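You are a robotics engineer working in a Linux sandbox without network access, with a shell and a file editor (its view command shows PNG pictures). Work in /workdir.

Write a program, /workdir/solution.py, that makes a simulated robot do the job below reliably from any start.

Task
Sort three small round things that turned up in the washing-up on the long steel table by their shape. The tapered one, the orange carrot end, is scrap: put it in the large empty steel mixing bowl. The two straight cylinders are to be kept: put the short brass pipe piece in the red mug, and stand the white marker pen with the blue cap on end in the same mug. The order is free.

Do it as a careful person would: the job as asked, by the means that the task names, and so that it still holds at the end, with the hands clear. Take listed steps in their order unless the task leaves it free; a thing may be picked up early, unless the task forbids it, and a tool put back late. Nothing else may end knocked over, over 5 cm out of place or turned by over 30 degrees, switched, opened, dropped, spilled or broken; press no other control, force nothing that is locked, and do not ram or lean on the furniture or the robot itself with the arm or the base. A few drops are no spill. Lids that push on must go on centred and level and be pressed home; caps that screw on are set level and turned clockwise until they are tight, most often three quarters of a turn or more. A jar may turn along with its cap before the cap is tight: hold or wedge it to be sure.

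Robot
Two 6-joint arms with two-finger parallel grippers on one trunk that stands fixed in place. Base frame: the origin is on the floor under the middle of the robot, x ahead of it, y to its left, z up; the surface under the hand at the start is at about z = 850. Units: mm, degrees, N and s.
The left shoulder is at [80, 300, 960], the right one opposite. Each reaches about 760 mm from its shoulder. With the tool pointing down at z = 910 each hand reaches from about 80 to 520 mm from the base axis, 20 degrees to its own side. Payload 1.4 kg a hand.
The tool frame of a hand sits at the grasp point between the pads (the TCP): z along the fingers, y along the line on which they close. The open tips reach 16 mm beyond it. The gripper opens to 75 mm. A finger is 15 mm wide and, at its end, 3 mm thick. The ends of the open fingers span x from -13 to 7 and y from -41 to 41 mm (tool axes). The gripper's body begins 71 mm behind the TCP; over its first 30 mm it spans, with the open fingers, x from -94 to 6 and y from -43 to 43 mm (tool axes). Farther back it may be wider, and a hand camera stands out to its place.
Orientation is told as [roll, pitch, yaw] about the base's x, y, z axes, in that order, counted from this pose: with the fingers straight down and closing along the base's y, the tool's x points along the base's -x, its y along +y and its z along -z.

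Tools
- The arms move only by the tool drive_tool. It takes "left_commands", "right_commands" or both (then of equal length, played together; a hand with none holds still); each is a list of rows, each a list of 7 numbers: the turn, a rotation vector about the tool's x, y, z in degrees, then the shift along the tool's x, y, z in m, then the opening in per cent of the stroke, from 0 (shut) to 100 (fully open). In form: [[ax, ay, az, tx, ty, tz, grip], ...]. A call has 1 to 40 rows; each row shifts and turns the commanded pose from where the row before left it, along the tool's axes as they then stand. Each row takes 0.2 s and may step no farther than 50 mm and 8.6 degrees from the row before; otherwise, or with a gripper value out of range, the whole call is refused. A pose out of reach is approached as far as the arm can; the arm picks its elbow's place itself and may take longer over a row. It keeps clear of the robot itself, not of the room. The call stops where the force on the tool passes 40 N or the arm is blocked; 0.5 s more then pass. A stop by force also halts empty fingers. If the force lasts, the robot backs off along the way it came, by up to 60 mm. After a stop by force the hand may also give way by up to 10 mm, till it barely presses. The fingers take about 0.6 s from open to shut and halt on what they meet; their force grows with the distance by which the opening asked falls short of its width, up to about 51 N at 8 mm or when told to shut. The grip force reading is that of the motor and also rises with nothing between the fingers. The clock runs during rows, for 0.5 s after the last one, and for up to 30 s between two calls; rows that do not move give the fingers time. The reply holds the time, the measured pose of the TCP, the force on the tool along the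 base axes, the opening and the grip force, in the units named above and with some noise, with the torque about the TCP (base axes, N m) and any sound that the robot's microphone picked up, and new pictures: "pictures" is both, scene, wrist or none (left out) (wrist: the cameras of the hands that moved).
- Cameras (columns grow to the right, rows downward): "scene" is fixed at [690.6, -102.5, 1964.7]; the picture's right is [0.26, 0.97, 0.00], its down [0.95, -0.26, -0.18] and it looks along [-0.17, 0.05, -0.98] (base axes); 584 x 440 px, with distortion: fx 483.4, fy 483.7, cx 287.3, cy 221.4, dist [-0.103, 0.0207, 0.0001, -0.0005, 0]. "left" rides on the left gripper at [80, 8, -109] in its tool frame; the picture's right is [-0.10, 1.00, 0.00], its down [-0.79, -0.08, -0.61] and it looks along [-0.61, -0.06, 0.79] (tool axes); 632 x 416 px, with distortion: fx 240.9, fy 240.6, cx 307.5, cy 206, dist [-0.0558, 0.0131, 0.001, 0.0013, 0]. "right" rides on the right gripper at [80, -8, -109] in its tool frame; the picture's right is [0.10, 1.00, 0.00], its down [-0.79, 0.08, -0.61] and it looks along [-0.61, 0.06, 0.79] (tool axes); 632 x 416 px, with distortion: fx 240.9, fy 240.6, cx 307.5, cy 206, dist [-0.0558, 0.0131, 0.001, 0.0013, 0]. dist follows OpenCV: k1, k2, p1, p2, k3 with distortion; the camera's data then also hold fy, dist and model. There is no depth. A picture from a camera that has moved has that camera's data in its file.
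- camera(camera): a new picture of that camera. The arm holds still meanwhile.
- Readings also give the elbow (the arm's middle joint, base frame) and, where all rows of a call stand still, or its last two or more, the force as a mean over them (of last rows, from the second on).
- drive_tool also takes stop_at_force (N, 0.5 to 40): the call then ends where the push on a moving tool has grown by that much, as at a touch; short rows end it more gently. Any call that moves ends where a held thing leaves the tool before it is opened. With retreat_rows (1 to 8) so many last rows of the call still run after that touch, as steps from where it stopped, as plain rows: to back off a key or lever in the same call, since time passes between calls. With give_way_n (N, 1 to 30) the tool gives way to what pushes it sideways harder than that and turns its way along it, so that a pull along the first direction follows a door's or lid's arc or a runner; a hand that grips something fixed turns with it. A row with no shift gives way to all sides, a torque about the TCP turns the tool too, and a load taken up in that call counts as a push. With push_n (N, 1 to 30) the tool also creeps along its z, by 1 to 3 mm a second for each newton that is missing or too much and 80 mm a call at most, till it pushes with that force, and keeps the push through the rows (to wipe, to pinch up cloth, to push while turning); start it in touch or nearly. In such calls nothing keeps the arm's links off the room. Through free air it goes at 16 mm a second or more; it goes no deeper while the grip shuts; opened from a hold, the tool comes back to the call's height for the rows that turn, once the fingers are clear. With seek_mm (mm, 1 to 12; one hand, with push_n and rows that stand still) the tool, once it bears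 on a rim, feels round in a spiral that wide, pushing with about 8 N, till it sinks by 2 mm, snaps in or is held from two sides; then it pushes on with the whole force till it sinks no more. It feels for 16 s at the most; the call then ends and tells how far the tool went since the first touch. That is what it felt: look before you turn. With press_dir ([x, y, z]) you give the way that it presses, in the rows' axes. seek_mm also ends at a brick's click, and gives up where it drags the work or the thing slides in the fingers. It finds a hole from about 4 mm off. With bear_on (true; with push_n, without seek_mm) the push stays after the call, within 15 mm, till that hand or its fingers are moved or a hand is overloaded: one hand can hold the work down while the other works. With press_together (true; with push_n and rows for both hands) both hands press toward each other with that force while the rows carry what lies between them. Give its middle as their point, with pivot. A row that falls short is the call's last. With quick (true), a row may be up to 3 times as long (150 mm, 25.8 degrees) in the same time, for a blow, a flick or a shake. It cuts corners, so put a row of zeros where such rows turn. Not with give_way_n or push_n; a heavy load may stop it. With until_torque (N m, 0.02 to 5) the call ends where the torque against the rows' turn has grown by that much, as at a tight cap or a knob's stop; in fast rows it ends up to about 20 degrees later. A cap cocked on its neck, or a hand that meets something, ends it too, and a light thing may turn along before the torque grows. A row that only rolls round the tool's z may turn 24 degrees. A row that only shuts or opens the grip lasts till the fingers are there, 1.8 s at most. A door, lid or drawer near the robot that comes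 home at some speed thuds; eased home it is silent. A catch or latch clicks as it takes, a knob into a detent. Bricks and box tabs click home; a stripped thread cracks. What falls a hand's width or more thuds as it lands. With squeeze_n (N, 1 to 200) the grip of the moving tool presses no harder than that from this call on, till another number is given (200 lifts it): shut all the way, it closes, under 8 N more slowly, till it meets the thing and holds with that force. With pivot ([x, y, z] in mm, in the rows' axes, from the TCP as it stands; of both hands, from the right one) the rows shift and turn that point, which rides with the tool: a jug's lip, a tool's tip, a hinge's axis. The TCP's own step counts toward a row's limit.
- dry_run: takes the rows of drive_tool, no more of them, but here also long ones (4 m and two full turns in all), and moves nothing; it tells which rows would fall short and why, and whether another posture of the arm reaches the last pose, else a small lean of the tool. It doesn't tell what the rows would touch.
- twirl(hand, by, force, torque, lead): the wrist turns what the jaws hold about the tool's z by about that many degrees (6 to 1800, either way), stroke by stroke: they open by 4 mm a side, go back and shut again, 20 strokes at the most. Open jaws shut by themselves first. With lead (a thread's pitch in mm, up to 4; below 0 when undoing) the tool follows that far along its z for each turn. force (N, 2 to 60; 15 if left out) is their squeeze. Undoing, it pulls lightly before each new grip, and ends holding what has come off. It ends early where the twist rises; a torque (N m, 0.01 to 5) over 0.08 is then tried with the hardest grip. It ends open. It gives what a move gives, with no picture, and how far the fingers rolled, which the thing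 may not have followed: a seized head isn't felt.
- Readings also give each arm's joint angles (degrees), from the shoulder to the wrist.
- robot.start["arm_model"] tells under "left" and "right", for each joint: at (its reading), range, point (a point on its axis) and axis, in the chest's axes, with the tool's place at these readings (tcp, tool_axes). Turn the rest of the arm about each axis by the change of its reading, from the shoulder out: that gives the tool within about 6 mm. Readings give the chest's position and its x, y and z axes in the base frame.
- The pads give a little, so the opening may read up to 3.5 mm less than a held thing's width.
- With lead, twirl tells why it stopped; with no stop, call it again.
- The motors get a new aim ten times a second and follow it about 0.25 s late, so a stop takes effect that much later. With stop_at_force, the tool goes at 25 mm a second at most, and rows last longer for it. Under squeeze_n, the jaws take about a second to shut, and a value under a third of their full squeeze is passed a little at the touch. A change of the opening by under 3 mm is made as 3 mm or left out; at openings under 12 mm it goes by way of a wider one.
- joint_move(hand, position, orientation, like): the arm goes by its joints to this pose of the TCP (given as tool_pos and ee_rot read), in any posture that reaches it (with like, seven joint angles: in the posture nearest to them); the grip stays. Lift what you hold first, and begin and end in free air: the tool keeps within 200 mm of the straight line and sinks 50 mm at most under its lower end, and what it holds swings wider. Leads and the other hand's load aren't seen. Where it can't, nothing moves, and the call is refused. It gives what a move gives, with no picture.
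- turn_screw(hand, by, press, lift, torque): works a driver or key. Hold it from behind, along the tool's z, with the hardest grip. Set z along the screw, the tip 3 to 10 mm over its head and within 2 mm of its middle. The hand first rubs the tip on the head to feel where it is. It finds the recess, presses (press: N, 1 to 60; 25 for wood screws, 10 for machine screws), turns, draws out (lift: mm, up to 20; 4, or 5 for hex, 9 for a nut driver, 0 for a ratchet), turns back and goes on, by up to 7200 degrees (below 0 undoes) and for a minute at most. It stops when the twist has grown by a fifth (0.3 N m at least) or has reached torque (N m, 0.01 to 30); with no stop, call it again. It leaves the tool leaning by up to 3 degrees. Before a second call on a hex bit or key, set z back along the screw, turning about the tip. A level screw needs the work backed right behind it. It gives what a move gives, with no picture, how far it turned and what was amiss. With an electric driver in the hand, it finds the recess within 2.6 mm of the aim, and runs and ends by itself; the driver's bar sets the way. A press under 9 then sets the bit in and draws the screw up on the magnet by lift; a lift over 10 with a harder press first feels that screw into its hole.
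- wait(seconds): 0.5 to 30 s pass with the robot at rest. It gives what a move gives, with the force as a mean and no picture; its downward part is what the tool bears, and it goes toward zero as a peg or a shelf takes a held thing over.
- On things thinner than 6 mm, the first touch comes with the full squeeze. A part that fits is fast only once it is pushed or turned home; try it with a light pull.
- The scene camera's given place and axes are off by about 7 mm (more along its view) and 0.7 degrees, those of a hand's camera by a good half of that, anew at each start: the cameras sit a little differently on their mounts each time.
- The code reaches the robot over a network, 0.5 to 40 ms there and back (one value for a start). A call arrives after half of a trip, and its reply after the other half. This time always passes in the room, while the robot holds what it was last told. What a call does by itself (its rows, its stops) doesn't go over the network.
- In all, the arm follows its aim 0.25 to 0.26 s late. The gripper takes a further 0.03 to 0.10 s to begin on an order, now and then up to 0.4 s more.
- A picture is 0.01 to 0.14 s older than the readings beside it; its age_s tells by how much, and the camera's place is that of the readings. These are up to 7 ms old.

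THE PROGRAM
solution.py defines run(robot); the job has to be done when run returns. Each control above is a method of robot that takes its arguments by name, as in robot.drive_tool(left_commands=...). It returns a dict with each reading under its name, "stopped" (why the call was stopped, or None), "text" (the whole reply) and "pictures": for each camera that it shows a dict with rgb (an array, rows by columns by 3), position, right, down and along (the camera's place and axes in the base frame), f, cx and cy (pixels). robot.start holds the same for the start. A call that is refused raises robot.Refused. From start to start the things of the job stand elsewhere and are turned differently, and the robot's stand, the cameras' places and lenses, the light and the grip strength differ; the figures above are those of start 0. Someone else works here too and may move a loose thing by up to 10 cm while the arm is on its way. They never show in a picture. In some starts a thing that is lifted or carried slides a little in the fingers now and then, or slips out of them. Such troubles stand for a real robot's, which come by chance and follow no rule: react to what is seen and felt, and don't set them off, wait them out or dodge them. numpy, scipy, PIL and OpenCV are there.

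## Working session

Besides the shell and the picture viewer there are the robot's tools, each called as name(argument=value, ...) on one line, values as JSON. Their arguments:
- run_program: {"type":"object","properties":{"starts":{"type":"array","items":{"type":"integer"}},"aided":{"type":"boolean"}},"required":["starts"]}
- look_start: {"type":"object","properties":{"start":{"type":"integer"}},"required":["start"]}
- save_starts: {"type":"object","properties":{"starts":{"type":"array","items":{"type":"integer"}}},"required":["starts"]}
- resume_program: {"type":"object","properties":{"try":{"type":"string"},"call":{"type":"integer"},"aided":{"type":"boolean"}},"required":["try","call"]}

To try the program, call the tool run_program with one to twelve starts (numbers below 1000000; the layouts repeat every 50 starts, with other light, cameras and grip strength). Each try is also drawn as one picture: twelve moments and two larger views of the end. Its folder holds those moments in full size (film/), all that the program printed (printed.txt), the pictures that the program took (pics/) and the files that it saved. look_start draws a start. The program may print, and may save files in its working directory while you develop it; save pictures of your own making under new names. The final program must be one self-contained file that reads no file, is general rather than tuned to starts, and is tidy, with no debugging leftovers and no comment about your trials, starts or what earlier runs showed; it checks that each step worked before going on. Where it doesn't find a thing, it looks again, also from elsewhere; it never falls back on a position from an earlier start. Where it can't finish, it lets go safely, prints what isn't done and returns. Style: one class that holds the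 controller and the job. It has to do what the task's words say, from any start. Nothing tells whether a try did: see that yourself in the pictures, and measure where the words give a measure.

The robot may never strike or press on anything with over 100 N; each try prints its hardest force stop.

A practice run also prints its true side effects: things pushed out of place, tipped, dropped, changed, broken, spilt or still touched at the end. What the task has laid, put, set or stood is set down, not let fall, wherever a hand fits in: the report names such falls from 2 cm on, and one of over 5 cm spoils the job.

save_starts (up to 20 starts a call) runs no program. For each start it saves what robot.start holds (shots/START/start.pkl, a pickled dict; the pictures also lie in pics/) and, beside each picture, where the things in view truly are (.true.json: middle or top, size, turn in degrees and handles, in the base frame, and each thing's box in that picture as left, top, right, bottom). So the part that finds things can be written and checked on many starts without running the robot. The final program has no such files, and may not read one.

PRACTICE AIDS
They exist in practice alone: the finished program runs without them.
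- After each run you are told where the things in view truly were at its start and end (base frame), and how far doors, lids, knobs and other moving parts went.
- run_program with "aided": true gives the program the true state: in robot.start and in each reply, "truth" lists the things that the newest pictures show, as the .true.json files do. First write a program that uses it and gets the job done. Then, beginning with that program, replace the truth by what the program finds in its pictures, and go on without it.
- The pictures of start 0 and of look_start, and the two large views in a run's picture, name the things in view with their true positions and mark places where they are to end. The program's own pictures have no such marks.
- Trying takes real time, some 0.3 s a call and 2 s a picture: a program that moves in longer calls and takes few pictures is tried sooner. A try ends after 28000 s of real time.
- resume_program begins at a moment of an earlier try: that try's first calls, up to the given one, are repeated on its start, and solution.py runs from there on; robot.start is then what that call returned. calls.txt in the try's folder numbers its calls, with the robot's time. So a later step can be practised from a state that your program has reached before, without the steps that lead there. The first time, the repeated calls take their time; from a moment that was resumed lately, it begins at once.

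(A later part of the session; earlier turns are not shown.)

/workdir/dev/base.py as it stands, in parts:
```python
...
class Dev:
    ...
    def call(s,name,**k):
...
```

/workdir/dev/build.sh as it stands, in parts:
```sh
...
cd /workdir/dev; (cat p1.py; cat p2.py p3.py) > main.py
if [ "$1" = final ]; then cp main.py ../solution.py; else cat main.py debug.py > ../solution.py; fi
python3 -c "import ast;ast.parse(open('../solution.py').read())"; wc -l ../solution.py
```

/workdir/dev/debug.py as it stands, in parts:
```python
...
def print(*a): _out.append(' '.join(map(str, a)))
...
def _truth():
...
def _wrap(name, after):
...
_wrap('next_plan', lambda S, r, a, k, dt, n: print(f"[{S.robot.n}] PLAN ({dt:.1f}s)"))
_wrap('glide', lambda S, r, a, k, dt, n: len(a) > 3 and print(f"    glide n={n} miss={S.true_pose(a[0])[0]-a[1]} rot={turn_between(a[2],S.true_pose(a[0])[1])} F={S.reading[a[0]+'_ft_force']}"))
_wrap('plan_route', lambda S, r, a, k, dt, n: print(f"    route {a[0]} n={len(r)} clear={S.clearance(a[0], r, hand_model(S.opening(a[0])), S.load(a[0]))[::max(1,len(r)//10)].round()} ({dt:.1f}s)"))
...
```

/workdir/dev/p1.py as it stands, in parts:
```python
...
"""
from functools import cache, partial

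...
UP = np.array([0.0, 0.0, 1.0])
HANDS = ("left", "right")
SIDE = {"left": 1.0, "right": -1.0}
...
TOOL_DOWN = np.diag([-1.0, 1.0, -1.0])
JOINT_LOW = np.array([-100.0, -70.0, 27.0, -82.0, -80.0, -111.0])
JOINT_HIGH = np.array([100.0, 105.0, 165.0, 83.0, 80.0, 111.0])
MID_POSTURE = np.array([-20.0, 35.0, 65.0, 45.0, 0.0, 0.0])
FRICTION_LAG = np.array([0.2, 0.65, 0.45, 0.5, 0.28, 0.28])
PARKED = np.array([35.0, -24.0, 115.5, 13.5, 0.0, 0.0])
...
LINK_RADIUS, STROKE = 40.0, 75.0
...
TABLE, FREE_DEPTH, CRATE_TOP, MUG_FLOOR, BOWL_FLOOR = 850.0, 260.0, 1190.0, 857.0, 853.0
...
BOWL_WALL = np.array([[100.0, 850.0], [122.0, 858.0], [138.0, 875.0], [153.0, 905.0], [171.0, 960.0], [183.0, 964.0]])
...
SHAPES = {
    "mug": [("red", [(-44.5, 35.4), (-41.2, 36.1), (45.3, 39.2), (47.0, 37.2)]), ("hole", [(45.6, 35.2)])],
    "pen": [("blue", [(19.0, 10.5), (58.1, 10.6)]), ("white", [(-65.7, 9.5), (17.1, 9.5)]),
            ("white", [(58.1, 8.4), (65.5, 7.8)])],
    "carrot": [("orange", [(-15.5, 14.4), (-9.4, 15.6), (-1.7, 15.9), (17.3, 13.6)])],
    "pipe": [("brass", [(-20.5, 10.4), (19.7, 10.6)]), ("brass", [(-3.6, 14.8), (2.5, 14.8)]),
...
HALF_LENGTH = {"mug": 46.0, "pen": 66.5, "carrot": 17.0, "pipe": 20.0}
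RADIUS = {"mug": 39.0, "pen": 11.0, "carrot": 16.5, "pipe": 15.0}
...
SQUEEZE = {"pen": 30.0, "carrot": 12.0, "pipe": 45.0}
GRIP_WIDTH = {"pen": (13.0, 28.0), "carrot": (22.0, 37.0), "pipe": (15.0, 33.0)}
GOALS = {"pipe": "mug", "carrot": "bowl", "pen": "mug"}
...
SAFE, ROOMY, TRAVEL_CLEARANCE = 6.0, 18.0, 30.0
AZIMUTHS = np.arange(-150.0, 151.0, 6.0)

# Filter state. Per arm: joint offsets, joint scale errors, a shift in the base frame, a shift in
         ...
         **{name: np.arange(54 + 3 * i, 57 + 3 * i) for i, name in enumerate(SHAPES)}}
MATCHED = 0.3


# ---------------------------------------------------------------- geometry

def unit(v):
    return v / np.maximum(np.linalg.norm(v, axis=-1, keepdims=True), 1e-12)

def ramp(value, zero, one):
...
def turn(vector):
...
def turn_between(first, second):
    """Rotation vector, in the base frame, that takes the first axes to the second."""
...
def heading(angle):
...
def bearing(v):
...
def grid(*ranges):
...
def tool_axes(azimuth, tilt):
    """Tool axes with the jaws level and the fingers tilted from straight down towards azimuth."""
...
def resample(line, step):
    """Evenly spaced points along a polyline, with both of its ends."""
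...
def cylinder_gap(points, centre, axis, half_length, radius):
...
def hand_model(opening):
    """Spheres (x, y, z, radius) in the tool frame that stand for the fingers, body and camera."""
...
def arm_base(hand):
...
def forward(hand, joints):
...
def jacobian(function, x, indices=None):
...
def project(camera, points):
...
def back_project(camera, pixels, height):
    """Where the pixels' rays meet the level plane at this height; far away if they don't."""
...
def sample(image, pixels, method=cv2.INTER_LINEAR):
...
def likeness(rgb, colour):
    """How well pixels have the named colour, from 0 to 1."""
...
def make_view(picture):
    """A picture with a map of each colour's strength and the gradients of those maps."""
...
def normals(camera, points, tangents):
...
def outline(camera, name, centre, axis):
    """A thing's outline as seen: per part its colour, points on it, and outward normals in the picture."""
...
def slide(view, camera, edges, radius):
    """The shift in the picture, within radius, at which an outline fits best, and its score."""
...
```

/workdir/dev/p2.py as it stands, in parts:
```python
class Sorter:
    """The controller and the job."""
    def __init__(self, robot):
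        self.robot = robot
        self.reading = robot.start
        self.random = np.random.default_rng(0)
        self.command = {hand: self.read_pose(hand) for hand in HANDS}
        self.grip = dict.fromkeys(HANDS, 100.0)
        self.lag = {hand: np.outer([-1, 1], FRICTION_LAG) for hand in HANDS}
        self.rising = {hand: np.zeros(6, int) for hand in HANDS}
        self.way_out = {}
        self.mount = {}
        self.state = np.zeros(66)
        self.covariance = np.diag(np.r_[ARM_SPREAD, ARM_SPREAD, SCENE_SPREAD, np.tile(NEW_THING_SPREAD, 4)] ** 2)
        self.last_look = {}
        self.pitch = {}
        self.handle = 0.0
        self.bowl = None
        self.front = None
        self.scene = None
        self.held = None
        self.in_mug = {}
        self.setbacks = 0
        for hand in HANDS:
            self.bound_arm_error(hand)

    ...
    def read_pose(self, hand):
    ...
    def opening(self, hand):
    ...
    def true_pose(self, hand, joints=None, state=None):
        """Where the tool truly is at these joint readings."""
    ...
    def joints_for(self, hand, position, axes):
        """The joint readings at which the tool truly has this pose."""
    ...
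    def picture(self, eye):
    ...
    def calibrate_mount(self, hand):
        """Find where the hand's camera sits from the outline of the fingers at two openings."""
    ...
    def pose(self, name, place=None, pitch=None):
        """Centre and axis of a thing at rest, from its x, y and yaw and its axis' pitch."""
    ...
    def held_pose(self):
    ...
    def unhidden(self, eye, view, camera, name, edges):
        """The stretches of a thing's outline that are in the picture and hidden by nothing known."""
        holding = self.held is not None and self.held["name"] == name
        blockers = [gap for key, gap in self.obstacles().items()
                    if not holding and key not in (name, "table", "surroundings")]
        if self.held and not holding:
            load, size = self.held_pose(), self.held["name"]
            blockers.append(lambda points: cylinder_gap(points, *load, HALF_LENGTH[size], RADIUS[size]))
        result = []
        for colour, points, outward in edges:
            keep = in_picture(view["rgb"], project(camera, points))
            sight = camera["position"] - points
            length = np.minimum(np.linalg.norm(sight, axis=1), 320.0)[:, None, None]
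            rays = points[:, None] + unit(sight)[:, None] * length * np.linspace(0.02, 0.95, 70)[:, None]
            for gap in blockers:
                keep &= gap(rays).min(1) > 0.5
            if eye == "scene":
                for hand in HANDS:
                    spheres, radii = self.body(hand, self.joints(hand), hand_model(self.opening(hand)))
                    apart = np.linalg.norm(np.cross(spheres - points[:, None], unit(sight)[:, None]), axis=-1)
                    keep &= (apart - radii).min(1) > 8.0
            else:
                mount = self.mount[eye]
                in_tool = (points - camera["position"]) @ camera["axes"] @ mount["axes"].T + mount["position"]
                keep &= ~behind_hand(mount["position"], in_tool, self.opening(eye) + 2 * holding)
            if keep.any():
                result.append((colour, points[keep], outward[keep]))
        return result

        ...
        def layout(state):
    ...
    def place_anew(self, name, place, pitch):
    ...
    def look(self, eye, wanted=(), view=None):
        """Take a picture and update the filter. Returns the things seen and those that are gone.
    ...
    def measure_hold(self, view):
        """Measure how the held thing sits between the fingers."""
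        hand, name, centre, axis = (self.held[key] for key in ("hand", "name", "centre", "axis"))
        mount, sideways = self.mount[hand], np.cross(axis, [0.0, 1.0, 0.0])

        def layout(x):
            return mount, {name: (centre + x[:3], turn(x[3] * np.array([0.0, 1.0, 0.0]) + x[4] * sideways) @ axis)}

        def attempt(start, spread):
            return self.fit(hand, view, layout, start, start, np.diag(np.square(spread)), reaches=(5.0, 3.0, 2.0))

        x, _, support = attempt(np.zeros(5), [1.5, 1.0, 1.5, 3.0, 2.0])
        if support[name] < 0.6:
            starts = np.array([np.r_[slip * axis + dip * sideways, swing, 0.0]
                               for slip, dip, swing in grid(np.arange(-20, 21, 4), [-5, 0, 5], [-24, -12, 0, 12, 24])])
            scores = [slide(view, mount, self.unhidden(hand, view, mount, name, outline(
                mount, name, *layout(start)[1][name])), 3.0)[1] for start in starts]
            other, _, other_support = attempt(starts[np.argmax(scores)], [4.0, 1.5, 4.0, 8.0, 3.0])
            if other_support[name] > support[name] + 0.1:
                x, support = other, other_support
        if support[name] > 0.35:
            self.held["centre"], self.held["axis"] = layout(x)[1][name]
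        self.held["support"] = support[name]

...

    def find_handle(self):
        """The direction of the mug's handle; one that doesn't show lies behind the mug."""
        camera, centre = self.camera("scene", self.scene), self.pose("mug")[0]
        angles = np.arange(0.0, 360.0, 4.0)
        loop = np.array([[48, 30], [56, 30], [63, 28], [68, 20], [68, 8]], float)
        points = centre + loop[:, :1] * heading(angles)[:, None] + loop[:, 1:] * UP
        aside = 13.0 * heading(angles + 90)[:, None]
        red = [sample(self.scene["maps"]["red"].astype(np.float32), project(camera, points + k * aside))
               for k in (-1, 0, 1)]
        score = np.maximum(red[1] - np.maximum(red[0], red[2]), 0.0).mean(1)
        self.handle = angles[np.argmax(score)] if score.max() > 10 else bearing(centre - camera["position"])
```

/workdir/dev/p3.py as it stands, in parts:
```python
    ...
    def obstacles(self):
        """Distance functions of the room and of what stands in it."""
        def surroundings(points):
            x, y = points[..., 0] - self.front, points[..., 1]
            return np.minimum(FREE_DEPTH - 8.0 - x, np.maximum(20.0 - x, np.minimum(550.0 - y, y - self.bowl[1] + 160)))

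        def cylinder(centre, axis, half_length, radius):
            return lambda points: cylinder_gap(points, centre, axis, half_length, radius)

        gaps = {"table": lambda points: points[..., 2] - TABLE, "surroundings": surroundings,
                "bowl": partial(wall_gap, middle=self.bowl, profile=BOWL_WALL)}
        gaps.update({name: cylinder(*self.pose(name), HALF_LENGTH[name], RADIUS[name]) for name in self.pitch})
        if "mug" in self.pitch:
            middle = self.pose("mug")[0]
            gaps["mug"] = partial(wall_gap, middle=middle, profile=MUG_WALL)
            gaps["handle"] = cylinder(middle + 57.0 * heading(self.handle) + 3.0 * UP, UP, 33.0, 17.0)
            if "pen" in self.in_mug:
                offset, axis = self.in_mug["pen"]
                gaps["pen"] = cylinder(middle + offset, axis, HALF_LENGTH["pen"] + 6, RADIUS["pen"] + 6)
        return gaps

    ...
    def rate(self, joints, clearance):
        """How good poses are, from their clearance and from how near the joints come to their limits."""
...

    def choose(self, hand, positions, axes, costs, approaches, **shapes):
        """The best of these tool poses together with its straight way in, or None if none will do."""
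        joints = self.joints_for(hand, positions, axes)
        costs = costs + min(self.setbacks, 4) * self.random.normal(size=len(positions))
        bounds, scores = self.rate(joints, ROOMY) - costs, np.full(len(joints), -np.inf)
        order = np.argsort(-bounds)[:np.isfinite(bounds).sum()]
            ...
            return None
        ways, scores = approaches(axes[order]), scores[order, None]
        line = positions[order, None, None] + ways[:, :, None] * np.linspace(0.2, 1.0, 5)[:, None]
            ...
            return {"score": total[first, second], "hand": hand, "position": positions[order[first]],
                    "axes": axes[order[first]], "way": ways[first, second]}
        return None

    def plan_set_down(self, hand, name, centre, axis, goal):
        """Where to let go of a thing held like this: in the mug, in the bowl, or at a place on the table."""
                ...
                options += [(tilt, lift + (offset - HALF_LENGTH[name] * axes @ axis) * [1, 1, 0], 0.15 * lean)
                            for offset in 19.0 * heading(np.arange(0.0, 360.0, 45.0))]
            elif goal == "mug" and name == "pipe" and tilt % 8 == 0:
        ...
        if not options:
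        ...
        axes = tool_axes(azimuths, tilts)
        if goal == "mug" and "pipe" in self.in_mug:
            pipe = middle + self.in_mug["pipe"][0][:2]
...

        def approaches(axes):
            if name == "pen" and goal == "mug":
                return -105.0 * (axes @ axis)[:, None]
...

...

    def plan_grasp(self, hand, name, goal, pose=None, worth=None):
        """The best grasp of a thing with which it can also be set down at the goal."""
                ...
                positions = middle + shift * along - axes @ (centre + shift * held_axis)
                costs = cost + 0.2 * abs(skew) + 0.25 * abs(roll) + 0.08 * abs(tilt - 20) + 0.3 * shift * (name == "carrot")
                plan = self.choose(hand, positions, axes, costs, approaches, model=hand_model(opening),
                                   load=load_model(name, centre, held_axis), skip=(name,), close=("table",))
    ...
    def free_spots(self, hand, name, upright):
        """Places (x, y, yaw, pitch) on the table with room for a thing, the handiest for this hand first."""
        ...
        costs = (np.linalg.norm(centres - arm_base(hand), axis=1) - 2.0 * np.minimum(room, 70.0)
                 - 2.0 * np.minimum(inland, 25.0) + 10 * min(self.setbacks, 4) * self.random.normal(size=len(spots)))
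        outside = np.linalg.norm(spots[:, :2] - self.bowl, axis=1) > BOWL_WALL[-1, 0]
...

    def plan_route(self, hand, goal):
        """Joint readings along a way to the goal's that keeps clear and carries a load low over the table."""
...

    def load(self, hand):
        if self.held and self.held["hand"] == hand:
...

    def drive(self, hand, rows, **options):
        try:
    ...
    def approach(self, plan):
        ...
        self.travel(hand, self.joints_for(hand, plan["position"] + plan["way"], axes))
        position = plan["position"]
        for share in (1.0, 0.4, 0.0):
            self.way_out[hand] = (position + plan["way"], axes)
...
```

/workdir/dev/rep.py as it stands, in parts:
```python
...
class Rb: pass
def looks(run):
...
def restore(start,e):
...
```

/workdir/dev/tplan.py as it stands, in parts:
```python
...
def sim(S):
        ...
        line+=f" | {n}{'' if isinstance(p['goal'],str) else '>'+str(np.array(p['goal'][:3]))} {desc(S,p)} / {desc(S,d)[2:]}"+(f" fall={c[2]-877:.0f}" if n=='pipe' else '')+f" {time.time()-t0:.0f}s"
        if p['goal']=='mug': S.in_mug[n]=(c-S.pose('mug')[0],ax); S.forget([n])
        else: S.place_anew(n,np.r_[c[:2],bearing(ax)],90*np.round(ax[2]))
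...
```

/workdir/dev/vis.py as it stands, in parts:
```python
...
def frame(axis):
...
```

View /workdir/dev/m1.png

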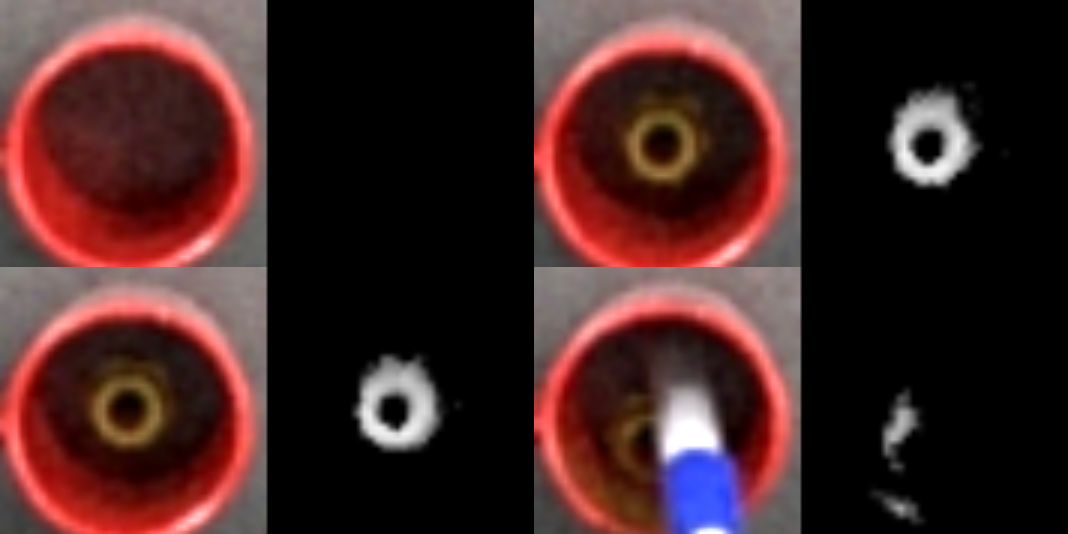

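```bash
cd /workdir/dev && cp p2.py p2.v1 && cp p3.py p3.v1 && cp p1.py p1.v1 && python3 - <<'E'
import re
def sub(s,a,b,n=1):
    assert s.count(a)>=1,(a[:60],s.count(a))
    assert n!=1 or s.count(a)==1,(a[:60],s.count(a))
    return s.replace(a,b)
def cut(s,a,b,new):
    i=s.index(a); j=s.index(b,i) if b else len(s)
    return s[:i]+new+s[j:]
s=open('p1.py').read()
s=sub(s,'FRICTION_LAG = np.array([0.2, 0.65, 0.45, 0.5, 0.28, 0.28])','FRICTION_LAG = np.array([0.2, 0.65, 0.35, 0.35, 0.28, 0.25])\nMOST_BIAS = np.array([10.0, 10.0, 14.0, 2.0, 2.0, 2.0])')
s=sub(s,'from functools import cache, partial','from contextlib import suppress\nfrom functools import cache, partial')
s=sub(s,'AZIMUTHS = np.arange(-150.0, 151.0, 6.0)','AZIMUTHS = np.arange(-150.0, 151.0, 6.0)\nMOST_ROUNDS, MOST_SETBACKS = 30, 14')
s=sub(s,'''MATCHED = 0.3

''','''MATCHED = 0.3


class Setback(Exception):
    """A step did not go as planned."""

''') if False else s
open('p1.py','w').write(s)

s=open('p2.py').read()
s=sub(s,'''        self.lag = {hand: np.outer([-1, 1], FRICTION_LAG) for hand in HANDS}
        self.rising = {hand: np.zeros(6, int) for hand in HANDS}
''','''        self.bias = {hand: np.zeros(6) for hand in HANDS}
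''')
s=cut(s,'        holding = self.held is not None and','        result = []\n        for colour, points, outward in edges:\n            keep = in_p','''        holding = self.held is not None and self.held["name"] == name
        blockers = [gap for key, gap in self.obstacles().items() if key not in (name, "table", "surroundings")]
        if holding:
            position, axes = self.true_pose(eye)
            mug = self.obstacles().get("mug")
            blockers = [lambda points: mug(position + points @ axes.T)] if mug else []
        elif self.held:
            load, size = self.held_pose(), self.held["name"]
            blockers.append(lambda points: cylinder_gap(points, *load, HALF_LENGTH[size], RADIUS[size]))
''')
s=cut(s,'        x, _, support = attempt(np.zeros(5)','    def find_handle','''        x, _, support = attempt(np.zeros(5), [1.5, 1.5, 1.5, 3.0, 2.0])
        if support[name] < 0.6 and self.unhidden(hand, view, mount, name, outline(mount, name, centre, axis)):
            starts = [np.r_[slip * axis + dip * sideways + [0.0, aside - centre[1], 0.0], swing, 0.0]
                      for slip, dip, aside, swing in grid(np.arange(-20, 21, 4), [-5, 0, 5],
                                                          [-2.7, 0, 2.7] if name == "pen" else [0],
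                                                          [-24, -12, 0, 12, 24])]
            scores = [slide(view, mount, self.unhidden(hand, view, mount, name, outline(
                mount, name, *layout(start)[1][name])), 3.0)[1] for start in starts]
            other, _, other_support = attempt(starts[np.argmax(scores)], [4.0, 1.5, 4.0, 8.0, 3.0])
            if other_support[name] > support[name] + 0.1:
                x, support = other, other_support
        if support[name] > 0.35:
            self.held["centre"], self.held["axis"] = layout(x)[1][name]
        self.held["support"] = support[name]

    def find_bowl(self):
        """Find the bowl's rim in the last scene picture."""
        camera, circle = self.camera("scene", self.scene), heading(np.arange(0.0, 360.0, 5.0))
        middle = np.array([600.0, 0.0, 964.0])
        for offsets in (grid(np.arange(-180, 181, 5), np.arange(-480, 481, 5), [0]),
                        grid(np.arange(-6, 7), np.arange(-6, 7), [0])):
            pixels = project(camera, (middle + offsets)[:, None] + 184.0 * circle)
            outward = normals(camera, middle + 184.0 * circle, np.cross(UP, circle))
            fall = np.abs((sample(self.scene["slopes"]["dark"], pixels) * outward).sum(-1))
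            middle = middle + offsets[np.argmax((fall / (fall + 5)).mean(1))]
        self.bowl = middle[:2]

    def find_front(self):
        """Find the table's front edge, and the crates' top edge behind it, in the last scene picture."""
        camera = self.camera("scene", self.scene)
        xs, score = self.bowl[0] + np.arange(-260.0, 14.0 - BOWL_WALL[0, 0], 2.0), 1.0
        for offset, power in (([0.0, 0.0, TABLE], 1.0), ([FREE_DEPTH, 0.0, CRATE_TOP], 0.5)):
            strip = grid(xs, self.bowl[1] + np.arange(230.0, 600.0, 6.0), [0]).reshape(len(xs), -1, 3) + offset
            shade = 100 * np.log(sample(self.scene["rgb"], project(camera, strip)) + 15)
            step = np.linalg.norm(sum(np.roll(shade, k, 0) - np.roll(shade, -k, 0) for k in range(1, 5)), axis=-1)
            score = score * np.convolve(np.median(step, axis=1), np.ones(5), "same") ** power
        self.front = xs[7 + np.argmax(score[7:-7])]

''')
s+='''
    def look_into_mug(self):
        """Note what shows inside the mug's rim in the last scene picture. The pen may hide the pipe piece."""
        camera, middle = self.camera("scene", self.scene), self.pose("mug")[0]
        spots = grid(np.arange(-30.0, 31.0), np.arange(-30.0, 31.0), [HALF_LENGTH["mug"]])
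        pixels = project(camera, middle + spots[np.hypot(spots[:, 0], spots[:, 1]) < 30.5])
        rgb = sample(self.scene["rgb"], pixels[None])[0]
        brass = likeness(rgb, "brass") * ramp(np.ptp(rgb, axis=1), 10, 22)
        pen = np.maximum(likeness(rgb, "white"), likeness(rgb, "blue") * ramp(np.ptp(rgb, axis=1), 15, 35))
        self.in_mug.pop("pen", None)
        if pen.sum() > 40:
            self.in_mug["pen"] = np.zeros(2)
        if brass.sum() > 25:
            places = back_project(camera, pixels, MUG_FLOOR + 35.0)
            self.in_mug["pipe"] = (np.average(places, axis=0, weights=brass) - middle)[:2]
        elif "pen" not in self.in_mug:
            self.in_mug.pop("pipe", None)
        self.masses = (brass.sum(), pen.sum())
'''
open('p2.py','w').write(s)

s=open('p3.py').read()
s=sub(s,'''                offset, axis = self.in_mug["pen"]
                gaps["pen"] = cylinder(middle + offset, axis, HALF_LENGTH["pen"] + 6, RADIUS["pen"] + 6)
''','''                gaps["pen"] = cylinder(middle + 72.0 * UP, UP, 24.0, 58.0)
''')
s=sub(s,'ways, scores = approaches(axes[order]), scores[order, None]','ways, scores = approaches(positions[order], axes[order]), scores[order, None]')
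s=sub(s,'''                            for offset in 19.0 * heading(np.arange(0.0, 360.0, 45.0))]''','''                            for offset in 22.0 * heading(np.arange(0.0, 360.0, 30.0))]''')
s=cut(s,'        if goal == "mug" and "pipe" in self.in_mug:','    def plan_grasp','''        foot = centre + HALF_LENGTH[name] * axis
        if goal == "mug" and "pipe" in self.in_mug:
            for point, room, weight in ((foot, 36.0, 1.0), (foot - 40.0 * axis, 24.0, 0.4)):
                apart = np.linalg.norm((positions + axes @ point)[:, :2] - middle - self.in_mug["pipe"], axis=1)
                costs = costs + weight * np.maximum(room - apart, 0.0)

        def approaches(positions, axes):
            if name == "pen" and goal == "mug":
                return (105.0 * UP + 0.5 * (np.r_[middle, 0.0] - positions - axes @ foot) * [1, 1, 0])[:, None]
            length = 125.0 if goal == "bowl" else 70.0
            return length * unit(UP - np.array([0.0, 0.4, 1.0])[:, None] * axes[:, None, :, 2])

        plan = self.choose(hand, positions, axes, costs, approaches, model=model, load=load, skip=(name,),
                           close=("table", "mug") if goal == "mug" else ("table",))
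        if plan and name == "pen" and goal == "mug":
            plan["via"] = 52.0 * UP
        return plan and dict(plan, anchor=None if spot else goal)

''')
s=sub(s,'''"axes": axes[order[first]], "way": ways[first, second]}''','''"axes": axes[order[first]], "way": ways[first, second], "via": 0.4 * ways[first, second]}''')
s=sub(s,'''        def approaches(axes):
            return 65.0''','''        def approaches(_, axes):
            return 65.0''')
s=sub(s,'''                costs = cost + 0.2 * abs(skew) + 0.25 * abs(roll) + 0.08 * abs(tilt - 20) + 0.3 * shift * (name == "carrot")
''','''                costs = (cost + 0.2 * abs(skew) + 0.25 * abs(roll) + 0.08 * abs(tilt - 20)
                         + 0.3 * shift * (name == "carrot"))
''')
s=cut(s,'    def plan_route','    def load(self','''    def rate_routes(self, hand, routes):
        """The cost of each route, given by its corners' joint readings, and whether it keeps clear."""
        model, load = hand_model(self.opening(hand)), self.load(hand)
        lines = [resample(route, 0.5) for route in routes]
        lengths = np.array([len(line) for line in lines]) / 2
        steps = int(np.clip(np.median(lengths) / 2.5, 10, 60))
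        samples = np.array([line[np.linspace(0, len(line) - 1, steps).astype(int)] for line in lines])
        places, ends = self.true_pose(hand, samples)[0], routes[0, [0, -1]]
        from_ends = np.linalg.norm(places[:, :, None] - self.true_pose(hand, ends)[0], axis=-1)
        wanted = np.minimum((self.clearance(hand, ends, model, load) - 2 + 0.3 * from_ends).min(-1), TRAVEL_CLEARANCE)
        clearance = self.clearance(hand, samples, model, load)
        lack = np.maximum(wanted - clearance, 0.0)
        costs = (12 * lack.max(1) + 30 * lack.mean(1) + lengths
                 + 0.2 * np.linalg.norm(np.diff(places, axis=1), axis=-1).sum(1))
        if len(load):
            costs += np.maximum(self.front + 30 - places[..., 0], 0.0).mean(1) + 0.3 * places[..., 2].max(1)
        return costs, (clearance >= np.minimum(wanted, SAFE)).all(1)

    def plan_route(self, hand, goal):
        """Joint readings along a way to the goal's that keeps clear and carries a load low over the table."""
        start, count = self.joints(hand), 70
        shares = self.random.uniform([0.0, 0.55], [0.45, 1.0], (count, 2))
        places, axes = self.true_pose(hand, start + shares[..., None] * (goal - start))
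        size = np.linspace(0.0, 1.0, count)[:, None, None]
        places = places + size * self.random.uniform([-130, -60, -10], [30, 60, 200], (count, 2, 3))
        tilts = size * self.random.uniform(-10, 50, (count, 2, 1)) * [0, -1, 0]
        vias = self.joints_for(hand, places, axes @ turn(tilts.reshape(-1, 3)).reshape(count, 2, 3, 3))
        for spread in (12.0, 8.0, 5.0, 0.0):
            routes = np.array([[start, *pair, goal] for pair in np.clip(vias, JOINT_LOW, JOINT_HIGH)])
            costs, clear = self.rate_routes(hand, routes)
            best = np.argmin(costs)
            vias = routes[best, 1:3] + spread * size[::2] * self.random.normal(size=(count // 2, 2, 6))
        if not clear[best]:
            raise RuntimeError(f"no clear way for the {hand} arm")
        return np.vstack([resample(routes[best, i:i + 2], 2.5)[1:] for i in range(3)])

''')
s=cut(s,'    def drive(self',None,'''    def call(self, hand, control, **arguments):
        """Use one of the robot's controls. After a stop or a refusal, go on from where the hand is."""
        try:
            self.reading = control(**arguments)
            trouble = self.reading["stopped"]
        except self.robot.Refused as refusal:
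            trouble = f"refused: {refusal}"
        if trouble:
            self.command[hand], self.bias[hand] = self.read_pose(hand), np.zeros(6)
            raise RuntimeError(f"a move of the {hand} arm ended early ({trouble})")

    def drive(self, hand, rows, **options):
        for first in range(0, len(rows), 40):
            self.call(hand, self.robot.drive_tool, **{hand + "_commands": rows[first:first + 40]}, **options)

    def set_opening(self, hand, opening, **options):
        self.grip[hand] = float(np.clip(100 * opening / STROKE, 0, 100))
        self.drive(hand, [[0.0] * 6 + [self.grip[hand]]] * 3, **options)

    def follow(self, hand, path):
        """Drive through these joint readings.

        Each joint is led by what its friction holds it back, and the command is offset by the bias:
        a shift and a turn, learnt from where the arm comes to rest.
        """
        start = here = self.joints(hand)
        (position, axes), bias, lead, rows = self.command[hand], self.bias[hand], np.zeros(6), []
        for joints in path:
            moving = np.abs(joints - here) > 0.08
            lead, here = np.where(moving, np.sign(joints - here) * FRICTION_LAG, lead), np.where(moving, joints, here)
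            aim, aim_axes = forward(hand, joints + lead)
            step, rotation = aim + bias[:3] - position, axes.T @ turn_between(axes, turn(bias[3:]) @ aim_axes)
            parts = int(max(np.linalg.norm(step) / 35, np.linalg.norm(rotation) / 6)) + 1
            for _ in range(parts):
                rows.append([*(rotation / parts).tolist(), *(axes.T @ step / parts / 1000).tolist(), self.grip[hand]])
                position, axes = position + step / parts, axes @ turn(rotation / parts)
        self.command[hand] = position, axes
        self.drive(hand, rows + [[0.0] * 6 + [self.grip[hand]]])
        reached = self.joints(hand)
        trail = np.clip(path[-1] + lead - reached, -FRICTION_LAG, FRICTION_LAG)
        felt, felt_axes = forward(hand, reached + np.where((reached - start) * np.sign(lead) > 0.3, lead, trail))
        bias = bias + 0.6 * np.r_[aim - felt, turn_between(felt_axes, aim_axes)]
        self.bias[hand] = np.clip(bias, -MOST_BIAS, MOST_BIAS)

    def settle(self, hand, position, axes, tolerance):
        """Correct the tool's place by the least joint motion. The tolerance widens with each try."""
        def error(joints):
            place, turned = self.true_pose(hand, joints)
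            return np.r_[place - position, 2.0 * turn_between(axes, turned)]

        for tries in range(7):
            miss, slope = jacobian(error, self.joints(hand))
            if np.linalg.norm(miss[:3]) < tolerance + 0.6 * tries:
                return
            if tries == 6 or (tries >= 2 and np.linalg.norm(miss[:3]) > 11):
                raise RuntimeError(f"the {hand} hand is held up")
            self.follow(hand, [self.joints(hand) - np.linalg.solve(slope.T @ slope + np.eye(6), slope.T @ miss)])

    def glide(self, hand, position, axes, tolerance=None):
        """Move the tool straight to a pose in short stages; with a tolerance, check that it gets there."""
        start, start_axes = self.true_pose(hand)
        rotation = turn_between(start_axes, axes)
        stages = int(max(np.linalg.norm(position - start) / 20, np.linalg.norm(rotation) / 10)) + 1
        for share in np.arange(1, stages + 1) / stages:
            aim = start + share * (position - start), turn(share * rotation) @ start_axes
            joints = np.clip(self.joints_for(hand, *aim), JOINT_LOW - [3, 3, 8, 3, 3, 3], JOINT_HIGH + 3)
            self.follow(hand, np.linspace(self.joints(hand), joints, 4)[1:])
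            if tolerance:
                self.settle(hand, *aim, tolerance if share == 1 else tolerance + 4)

    def travel(self, hand, joints):
        self.withdraw(hand)
        if np.abs(joints - self.joints(hand)).max() > 2:
            self.follow(hand, self.plan_route(hand, np.clip(joints, JOINT_LOW - 3, JOINT_HIGH + 3)))

    def withdraw(self, hand):
        """Back out along the way that the hand came in."""
        if hand in self.way_out:
            self.glide(hand, *self.way_out[hand])
            del self.way_out[hand]

    def park(self, hand):
        """Take the arm aside. A joint move there also sets the commanded pose to a known one."""
        joints = PARKED * [SIDE[hand], 1, 1, 1, 1, 1]
        if np.abs(joints - self.joints(hand)).max() > 3:
            self.travel(hand, joints)
            position, axes = forward(hand, joints)
            angles = Rotation.from_matrix(axes @ TOOL_DOWN).as_euler("xyz", degrees=True)
            self.call(hand, self.robot.joint_move, hand=hand, position=position.tolist(), orientation=angles.tolist())
            self.command[hand], self.bias[hand] = (position, axes), np.zeros(6)

    # ------------------------------------------------------------ the job

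    def read_scene(self, view):
        """Find everything in a scene picture."""
        self.scene = view
        self.find_bowl()
        self.find_front()
        self.forget(self.look("scene", ["mug"], view)[1])
        if "mug" in self.pitch:
            self.find_handle()
            self.look_into_mug()
        self.forget(self.in_mug)
        self.forget(self.look("scene", [name for name in GOALS if name not in self.in_mug], view)[1])

    def survey(self):
        """Park the arms and look over the table."""
        for hand in HANDS:
            self.park(hand)
        self.read_scene(self.picture("scene"))

    def forget(self, names):
        for name in names:
            self.pitch.pop(name, None)

    def look_closer(self, hand, target, names):
        """Look for things around a place with a hand's camera, from high above the table."""
        back, height, tilt, aside = grid(np.arange(110, 271, 40), [1030, 1060], [15, 25, 35], [-20, 0, 20]).T
        azimuth = bearing(target - arm_base(hand)) + aside
        positions = target * [1, 1, 0] - back[:, None] * heading(azimuth) + height[:, None] * UP
        joints = self.joints_for(hand, positions, tool_axes(azimuth, tilt))
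        clearance = self.clearance(hand, joints, hand_model(STROKE), self.load(hand)) - TRAVEL_CLEARANCE
        costs = 0.03 * (back + height) + 0.1 * (tilt + abs(aside)) + self.noise(len(joints))
        scores = self.rate(joints, clearance) - costs
        if np.isfinite(scores.max()):
            self.travel(hand, joints[np.argmax(scores)])
            self.look(hand, names)

    def missing(self):
        return [name for name in SHAPES if name not in self.pitch and name not in self.in_mug]

    def look_around(self):
        """Look along the table with the hands' cameras for what the scene camera doesn't show."""
        for hand, y in (("left", 120.0), ("right", -30.0), ("left", 340.0), ("right", self.bowl[1])):
            if self.missing():
                self.set_opening(hand, STROKE)
                self.look_closer(hand, np.array([self.front + 110, y, TABLE]), self.missing())
                self.park(hand)

    def is_done(self, name):
        if GOALS[name] == "mug":
            return name in self.in_mug
        return name in self.pitch and np.linalg.norm(self.pose(name)[0][:2] - self.bowl) < BOWL_WALL[3, 0]

    def snapshot(self):
        """The two ends of each thing. Those of a held thing are in the tool frame."""
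        poses = {name: self.pose(name) for name in self.pitch}
        if self.held:
            poses[self.held["name"]] = self.held["centre"], self.held["axis"]
        ends = {name: centre + np.outer([-1, 1], HALF_LENGTH[name] * axis) for name, (centre, axis) in poses.items()}
        return dict(ends, bowl=np.array([[*self.bowl, TABLE]]))

    def check_anchor(self, hand, anchor):
        """Look again at the thing that the hand is going for, with the scene camera if need be."""
        seen, gone = self.look(hand, [anchor] if anchor in SHAPES else [])
        self.check_hold()
        if anchor == "bowl":
            self.scene = self.picture("scene")
            self.find_bowl()
        elif anchor and anchor not in seen:
            seen, lost = self.look("scene", [anchor])
            if anchor not in seen and (anchor in gone | lost or not self.held):
                raise RuntimeError(f"the {anchor} is not where it was")

    def approach(self, plan):
        """Go in to a planned pose in stages, looking at each. False if the plan has to be made anew."""
        hand, anchor, axes, before = plan["hand"], plan["anchor"], plan["axes"], self.snapshot()
        self.travel(hand, self.joints_for(hand, plan["position"] + plan["way"], axes))
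        position, free_bias = plan["position"], self.bias[hand]
        for offset, tolerance in ((plan["way"], 8.0), (plan["via"], 2.5), (np.zeros(3), 2.5)):
            free_bias = self.bias[hand]
            self.way_out[hand] = (position + plan["way"], axes)
            self.glide(hand, position + offset, axes, tolerance)
            if self.held and not offset.any():
                break
            self.check_anchor(hand, anchor)
            moved = {name: ends - before.get(name, np.inf) for name, ends in self.snapshot().items()}
            if any(np.abs(shift).max() > 7 for shift in moved.values()):
                if np.abs(moved.get("mug", 0.0)).max() > 20:
                    self.scene = self.picture("scene")
                    self.find_handle()
                return False
            position = plan["position"] + (moved[anchor].mean(0) if anchor else 0.0)
            if self.held:
                lower = np.argmin(before[self.held["name"]] @ axes[2])
                position = position - axes @ moved[self.held["name"]][lower]
        self.settle(hand, position, axes, 1.5)
        if self.held:
            self.bias[hand] = free_bias
            self.follow(hand, [self.joints(hand)])
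        return True

    def check_hold(self):
        if self.held and self.opening(self.held["hand"]) < GRIP_WIDTH[self.held["name"]][0]:
            name, self.held = self.held["name"], None
            raise RuntimeError(f"the {name} is not in the fingers")

    def pick(self, plan):
        hand, name, goal = plan["hand"], plan["anchor"], plan["goal"]
        for _ in range(5):
            self.withdraw(hand)
            self.set_opening(hand, plan["opening"])
            if self.approach(plan):
                break
            plan = self.plan_grasp(hand, name, goal)
            if not plan:
                raise RuntimeError(f"the {name} can't be taken where it is now")
        else:
            raise RuntimeError(f"the {name} doesn't stay in one place")
        self.set_opening(hand, 0.0, squeeze_n=SQUEEZE[name])
        if not GRIP_WIDTH[name][0] < self.opening(hand) < GRIP_WIDTH[name][1]:
            self.set_opening(hand, plan["opening"])
            raise RuntimeError(f"the fingers did not close on the {name}")
        centre, axis = plan["hold"]
        self.held = {"hand": hand, "name": name, "goal": goal, "centre": centre,
                     "axis": axis * np.sign(self.pose(name)[1] @ plan["axes"] @ axis)}
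        self.forget([name])
        self.withdraw(hand)
        self.look(hand)
        self.check_hold()

    def put_down(self):
        """Set the held thing down at its goal or, failing that, on the table."""
        hand, name = self.held["hand"], self.held["name"]
        for _ in range(5):
            goals = [self.held["goal"]] if self.held["goal"] else []
            for upright in [False] if name == "pen" else [True, False]:
                goals += self.free_spots(hand, name, upright)[:20]
            for goal in goals:
                plan = self.plan_set_down(hand, name, self.held["centre"], self.held["axis"], goal)
                if plan:
                    break
            else:
                raise RuntimeError(f"no place for the {name}")
            if self.approach(plan):
                self.release(goal == "mug")
                return
        raise RuntimeError(f"the {name} doesn't get to its place")

    def release(self, in_mug):
        hand, name = self.held["hand"], self.held["name"]
        (centre, axis), (position, axes) = self.held_pose(), self.true_pose(hand)
        self.held = None
        self.set_opening(hand, self.opening(hand) + (7.0 if name == "pipe" and in_mug else 16.0))
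        if in_mug:
            self.in_mug[name] = (centre - self.pose("mug")[0])[:2]
            if name == "pen":
                self.way_out[hand] = (position - 80.0 * axes[:, 2] + 15.0 * UP, axes)
        else:
            self.place_anew(name, np.r_[centre[:2], bearing(axis)], 90 * np.round(axis[2]))
        self.withdraw(hand)

    def next_plan(self):
        """A grasp for one of the things that are left. The pen waits for the pipe piece, which needs the room."""
        names = [name for name in GOALS if name in self.pitch and not self.is_done(name)
                 and (GOALS[name] == "bowl" or "mug" in self.pitch)]
        if "pen" in names and not self.is_done("pipe") and self.setbacks < MOST_SETBACKS - 3:
            names.remove("pen")
        for planner in (self.plan_direct, self.plan_relay):
            for name in names:
                plan = planner(name)
                if plan:
                    return plan
        raise RuntimeError("no way found to take what is left")

    def recover(self):
        """After a setback: back out, and look again at a held thing and at the mug that it is meant for."""
        with suppress(RuntimeError):
            self.check_hold()
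        for hand in HANDS:
            if not self.grip[hand] and not (self.held and self.held["hand"] == hand):
                self.set_opening(hand, 28.0)
            self.withdraw(hand)
        if self.held and self.held["goal"] == "mug":
            self.look_closer(self.held["hand"], self.pose("mug")[0], ["mug"])
            self.look("scene", ["mug"])
        self.check_hold()

    def get_ready(self):
        """Raise the hands, and tie each hand's camera to its fingers and to the things on the table."""
        for hand in HANDS:
            position, axes = self.true_pose(hand)
            if position[2] < TABLE + 100:
                self.glide(hand, position + [-20.0, 0.0, 130.0], turn([0.0, -25.0, 0.0]) @ axes)
        self.survey()
        for hand, names in (("right", ["carrot", "mug"]), ("left", ["pipe", "mug"])):
            if hand not in self.mount:
                self.calibrate_mount(hand)
                known = [self.pose(name)[0] for name in names if name in self.pitch]
                self.look_closer(hand, np.mean(known or [[self.front + 110, 50.0, TABLE]], axis=0), names)
                self.park(hand)

    def give_up(self):
        """Set a held thing down, take the arms aside and tell what is left."""
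        with suppress(RuntimeError):
            self.recover()
            if self.held:
                self.held["goal"] = None
                self.put_down()
        if self.held:
            hand = self.held["hand"]
            position, axes = self.way_out[hand] = self.true_pose(hand)
            height = (position + self.load(hand)[:, :3] @ axes.T)[:, 2].min() - TABLE
            with suppress(RuntimeError):
                self.glide(hand, position - height * UP, axes, 2.5)
            with suppress(RuntimeError):
                self.release(False)
        with suppress(RuntimeError):
            self.survey()
        for name in GOALS:
            if not self.is_done(name):
                print(f"Not done: the {name} is not in the {GOALS[name]}.")

    def work(self):
        self.read_scene(make_view(self.reading["pictures"]["scene"]))
        for _ in range(MOST_ROUNDS):
            try:
                self.recover()
                if len(self.mount) < len(HANDS):
                    self.get_ready()
                if not self.held:
                    self.survey()
                    self.look_around()
                    if all(self.is_done(name) for name in GOALS):
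                        return
                    self.pick(self.next_plan())
                self.put_down()
            except RuntimeError as setback:
                print("Setback:", setback)
                self.setbacks += 1
                if self.setbacks == MOST_SETBACKS:
                    break
        self.give_up()


def run(robot):
    Sorter(robot).work()
''')
s=sub(s,'def call(self, hand, control, **arguments):','def call(self, hand, control, /, **arguments):')
s=sub(s,'''costs = costs + min(self.setbacks, 4) * self.random.normal(size=len(positions))''','''costs = costs + self.noise(len(positions))''')
s=sub(s,'''10 * min(self.setbacks, 4) * self.random.normal(size=len(spots)))''','''10 * self.noise(len(spots)))''')
s=sub(s,'''    def choose(self''','''    def noise(self, count):
        """Random costs that grow with the setbacks, so that a plan that failed isn't simply made again."""
        return min(self.setbacks, 4) * self.random.normal(size=count)

    def choose(self''')
s=sub(s,'        position, free_bias = plan["position"], self.bias[hand]\n','        position = plan["position"]\n')
open('p3.py','w').write(s)

s=open('debug.py').read()
s=sub(s,"_wrap('glide', lambda S, r, a, k, dt, n: len(a) > 3 and print(f\"    glide n={n}","_wrap('look_into_mug', lambda S, r, a, k, dt, n: print('    mug masses', np.array(S.masses), S.in_mug, 'true', (_truth()['pipe']-_truth()['mug']) if {'pipe','mug'} <= set(_truth()) else ''))\n_wrap('settle', lambda S, r, a, k, dt, n: (n or a[3]<3) and print(f\"    settle tol={a[3]} n={n} bias={S.bias[a[0]][:3]}")
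s=sub(s," F={S.reading[a[0]+'_ft_force']}","")
open('debug.py','w').write(s)
s=open('tplan.py').read()
s=sub(s,"S.in_mug[n]=(c-S.pose('mug')[0],ax)","S.in_mug[n]=(c-S.pose('mug')[0])[:2]")
open('tplan.py','w').write(s)
E
./build.sh; cat > tm.py <<'E'
exec(open('rep.py').read().split("if __name__")[0])
import os
for s in sorted(map(int,os.listdir('../shots'))):
    rb=Rb(); rb.start=pickle.load(open(f'../shots/{s}/start.pkl','rb')); S=Sorter(rb); S.read_scene(make_view(rb.start['pictures']['scene'])); print(s,np.array(S.masses),len(S.pitch),end=' | ')
start,E=looks('009_start4')
for i in (41,106,152,278):
    S,view=restore(start,E[i]); S.in_mug={}; S.read_scene(view); print(i,S.masses,S.in_mug,S.pitch)
E
python3 tm.py
```

```text
1462 ../solution.py
0 [0. 0.] 4 | 1 [0. 0.] 4 | 2 [0. 0.] 4 | 3 [0. 0.] 4 | 4 [0. 0.] 4 | 5 [0. 0.] 4 | 6 [0. 0.] 4 | 7 [0. 0.] 4 | 8 [0. 0.] 4 | 10 [0. 0.] 4 | 11 [0. 0.] 4 | 12 [0. 0.] 4 | 13 [0. 0.] 4 | 14 [0. 0.] 4 | 15 [0. 0.] 4 | 16 [0. 0.] 4 | 17 [0. 0.] 4 | 18 [0. 0.] 4 | 19 [0. 0.] 4 | 20 [0. 0.] 4 | 21 [0. 0.] 4 | 22 [0. 0.] 4 | 23 [0. 0.] 4 | 24 [0. 0.] 4 | 25 [0. 0.] 4 | 26 [0. 0.] 4 | 27 [0. 0.] 4 | 28 [0. 0.] 4 | 29 [0. 0.] 4 | 41 (np.float32(0.0), np.float32(0.0)) {} {'mug': 90, 'pen': 0, 'carrot': 90, 'pipe': 90}
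106 (np.float32(512.22144), np.float32(0.0)) {'pipe': array([ 0.2, -0.2])} {'mug': 90, 'pen': 0, 'carrot': 90}
152 (np.float32(502.63196), np.float32(0.0)) {'pipe': array([ 0.2, -0.1])} {'mug': 90, 'pen': 0, 'carrot': np.float64(90.0)}
278 (np.float32(119.23633), np.float32(648.1165)) {'pen': array([0., 0.]), 'pipe': array([ 12.7, -11.6])} {'mug': 90, 'carrot': np.float64(90.0)}
```

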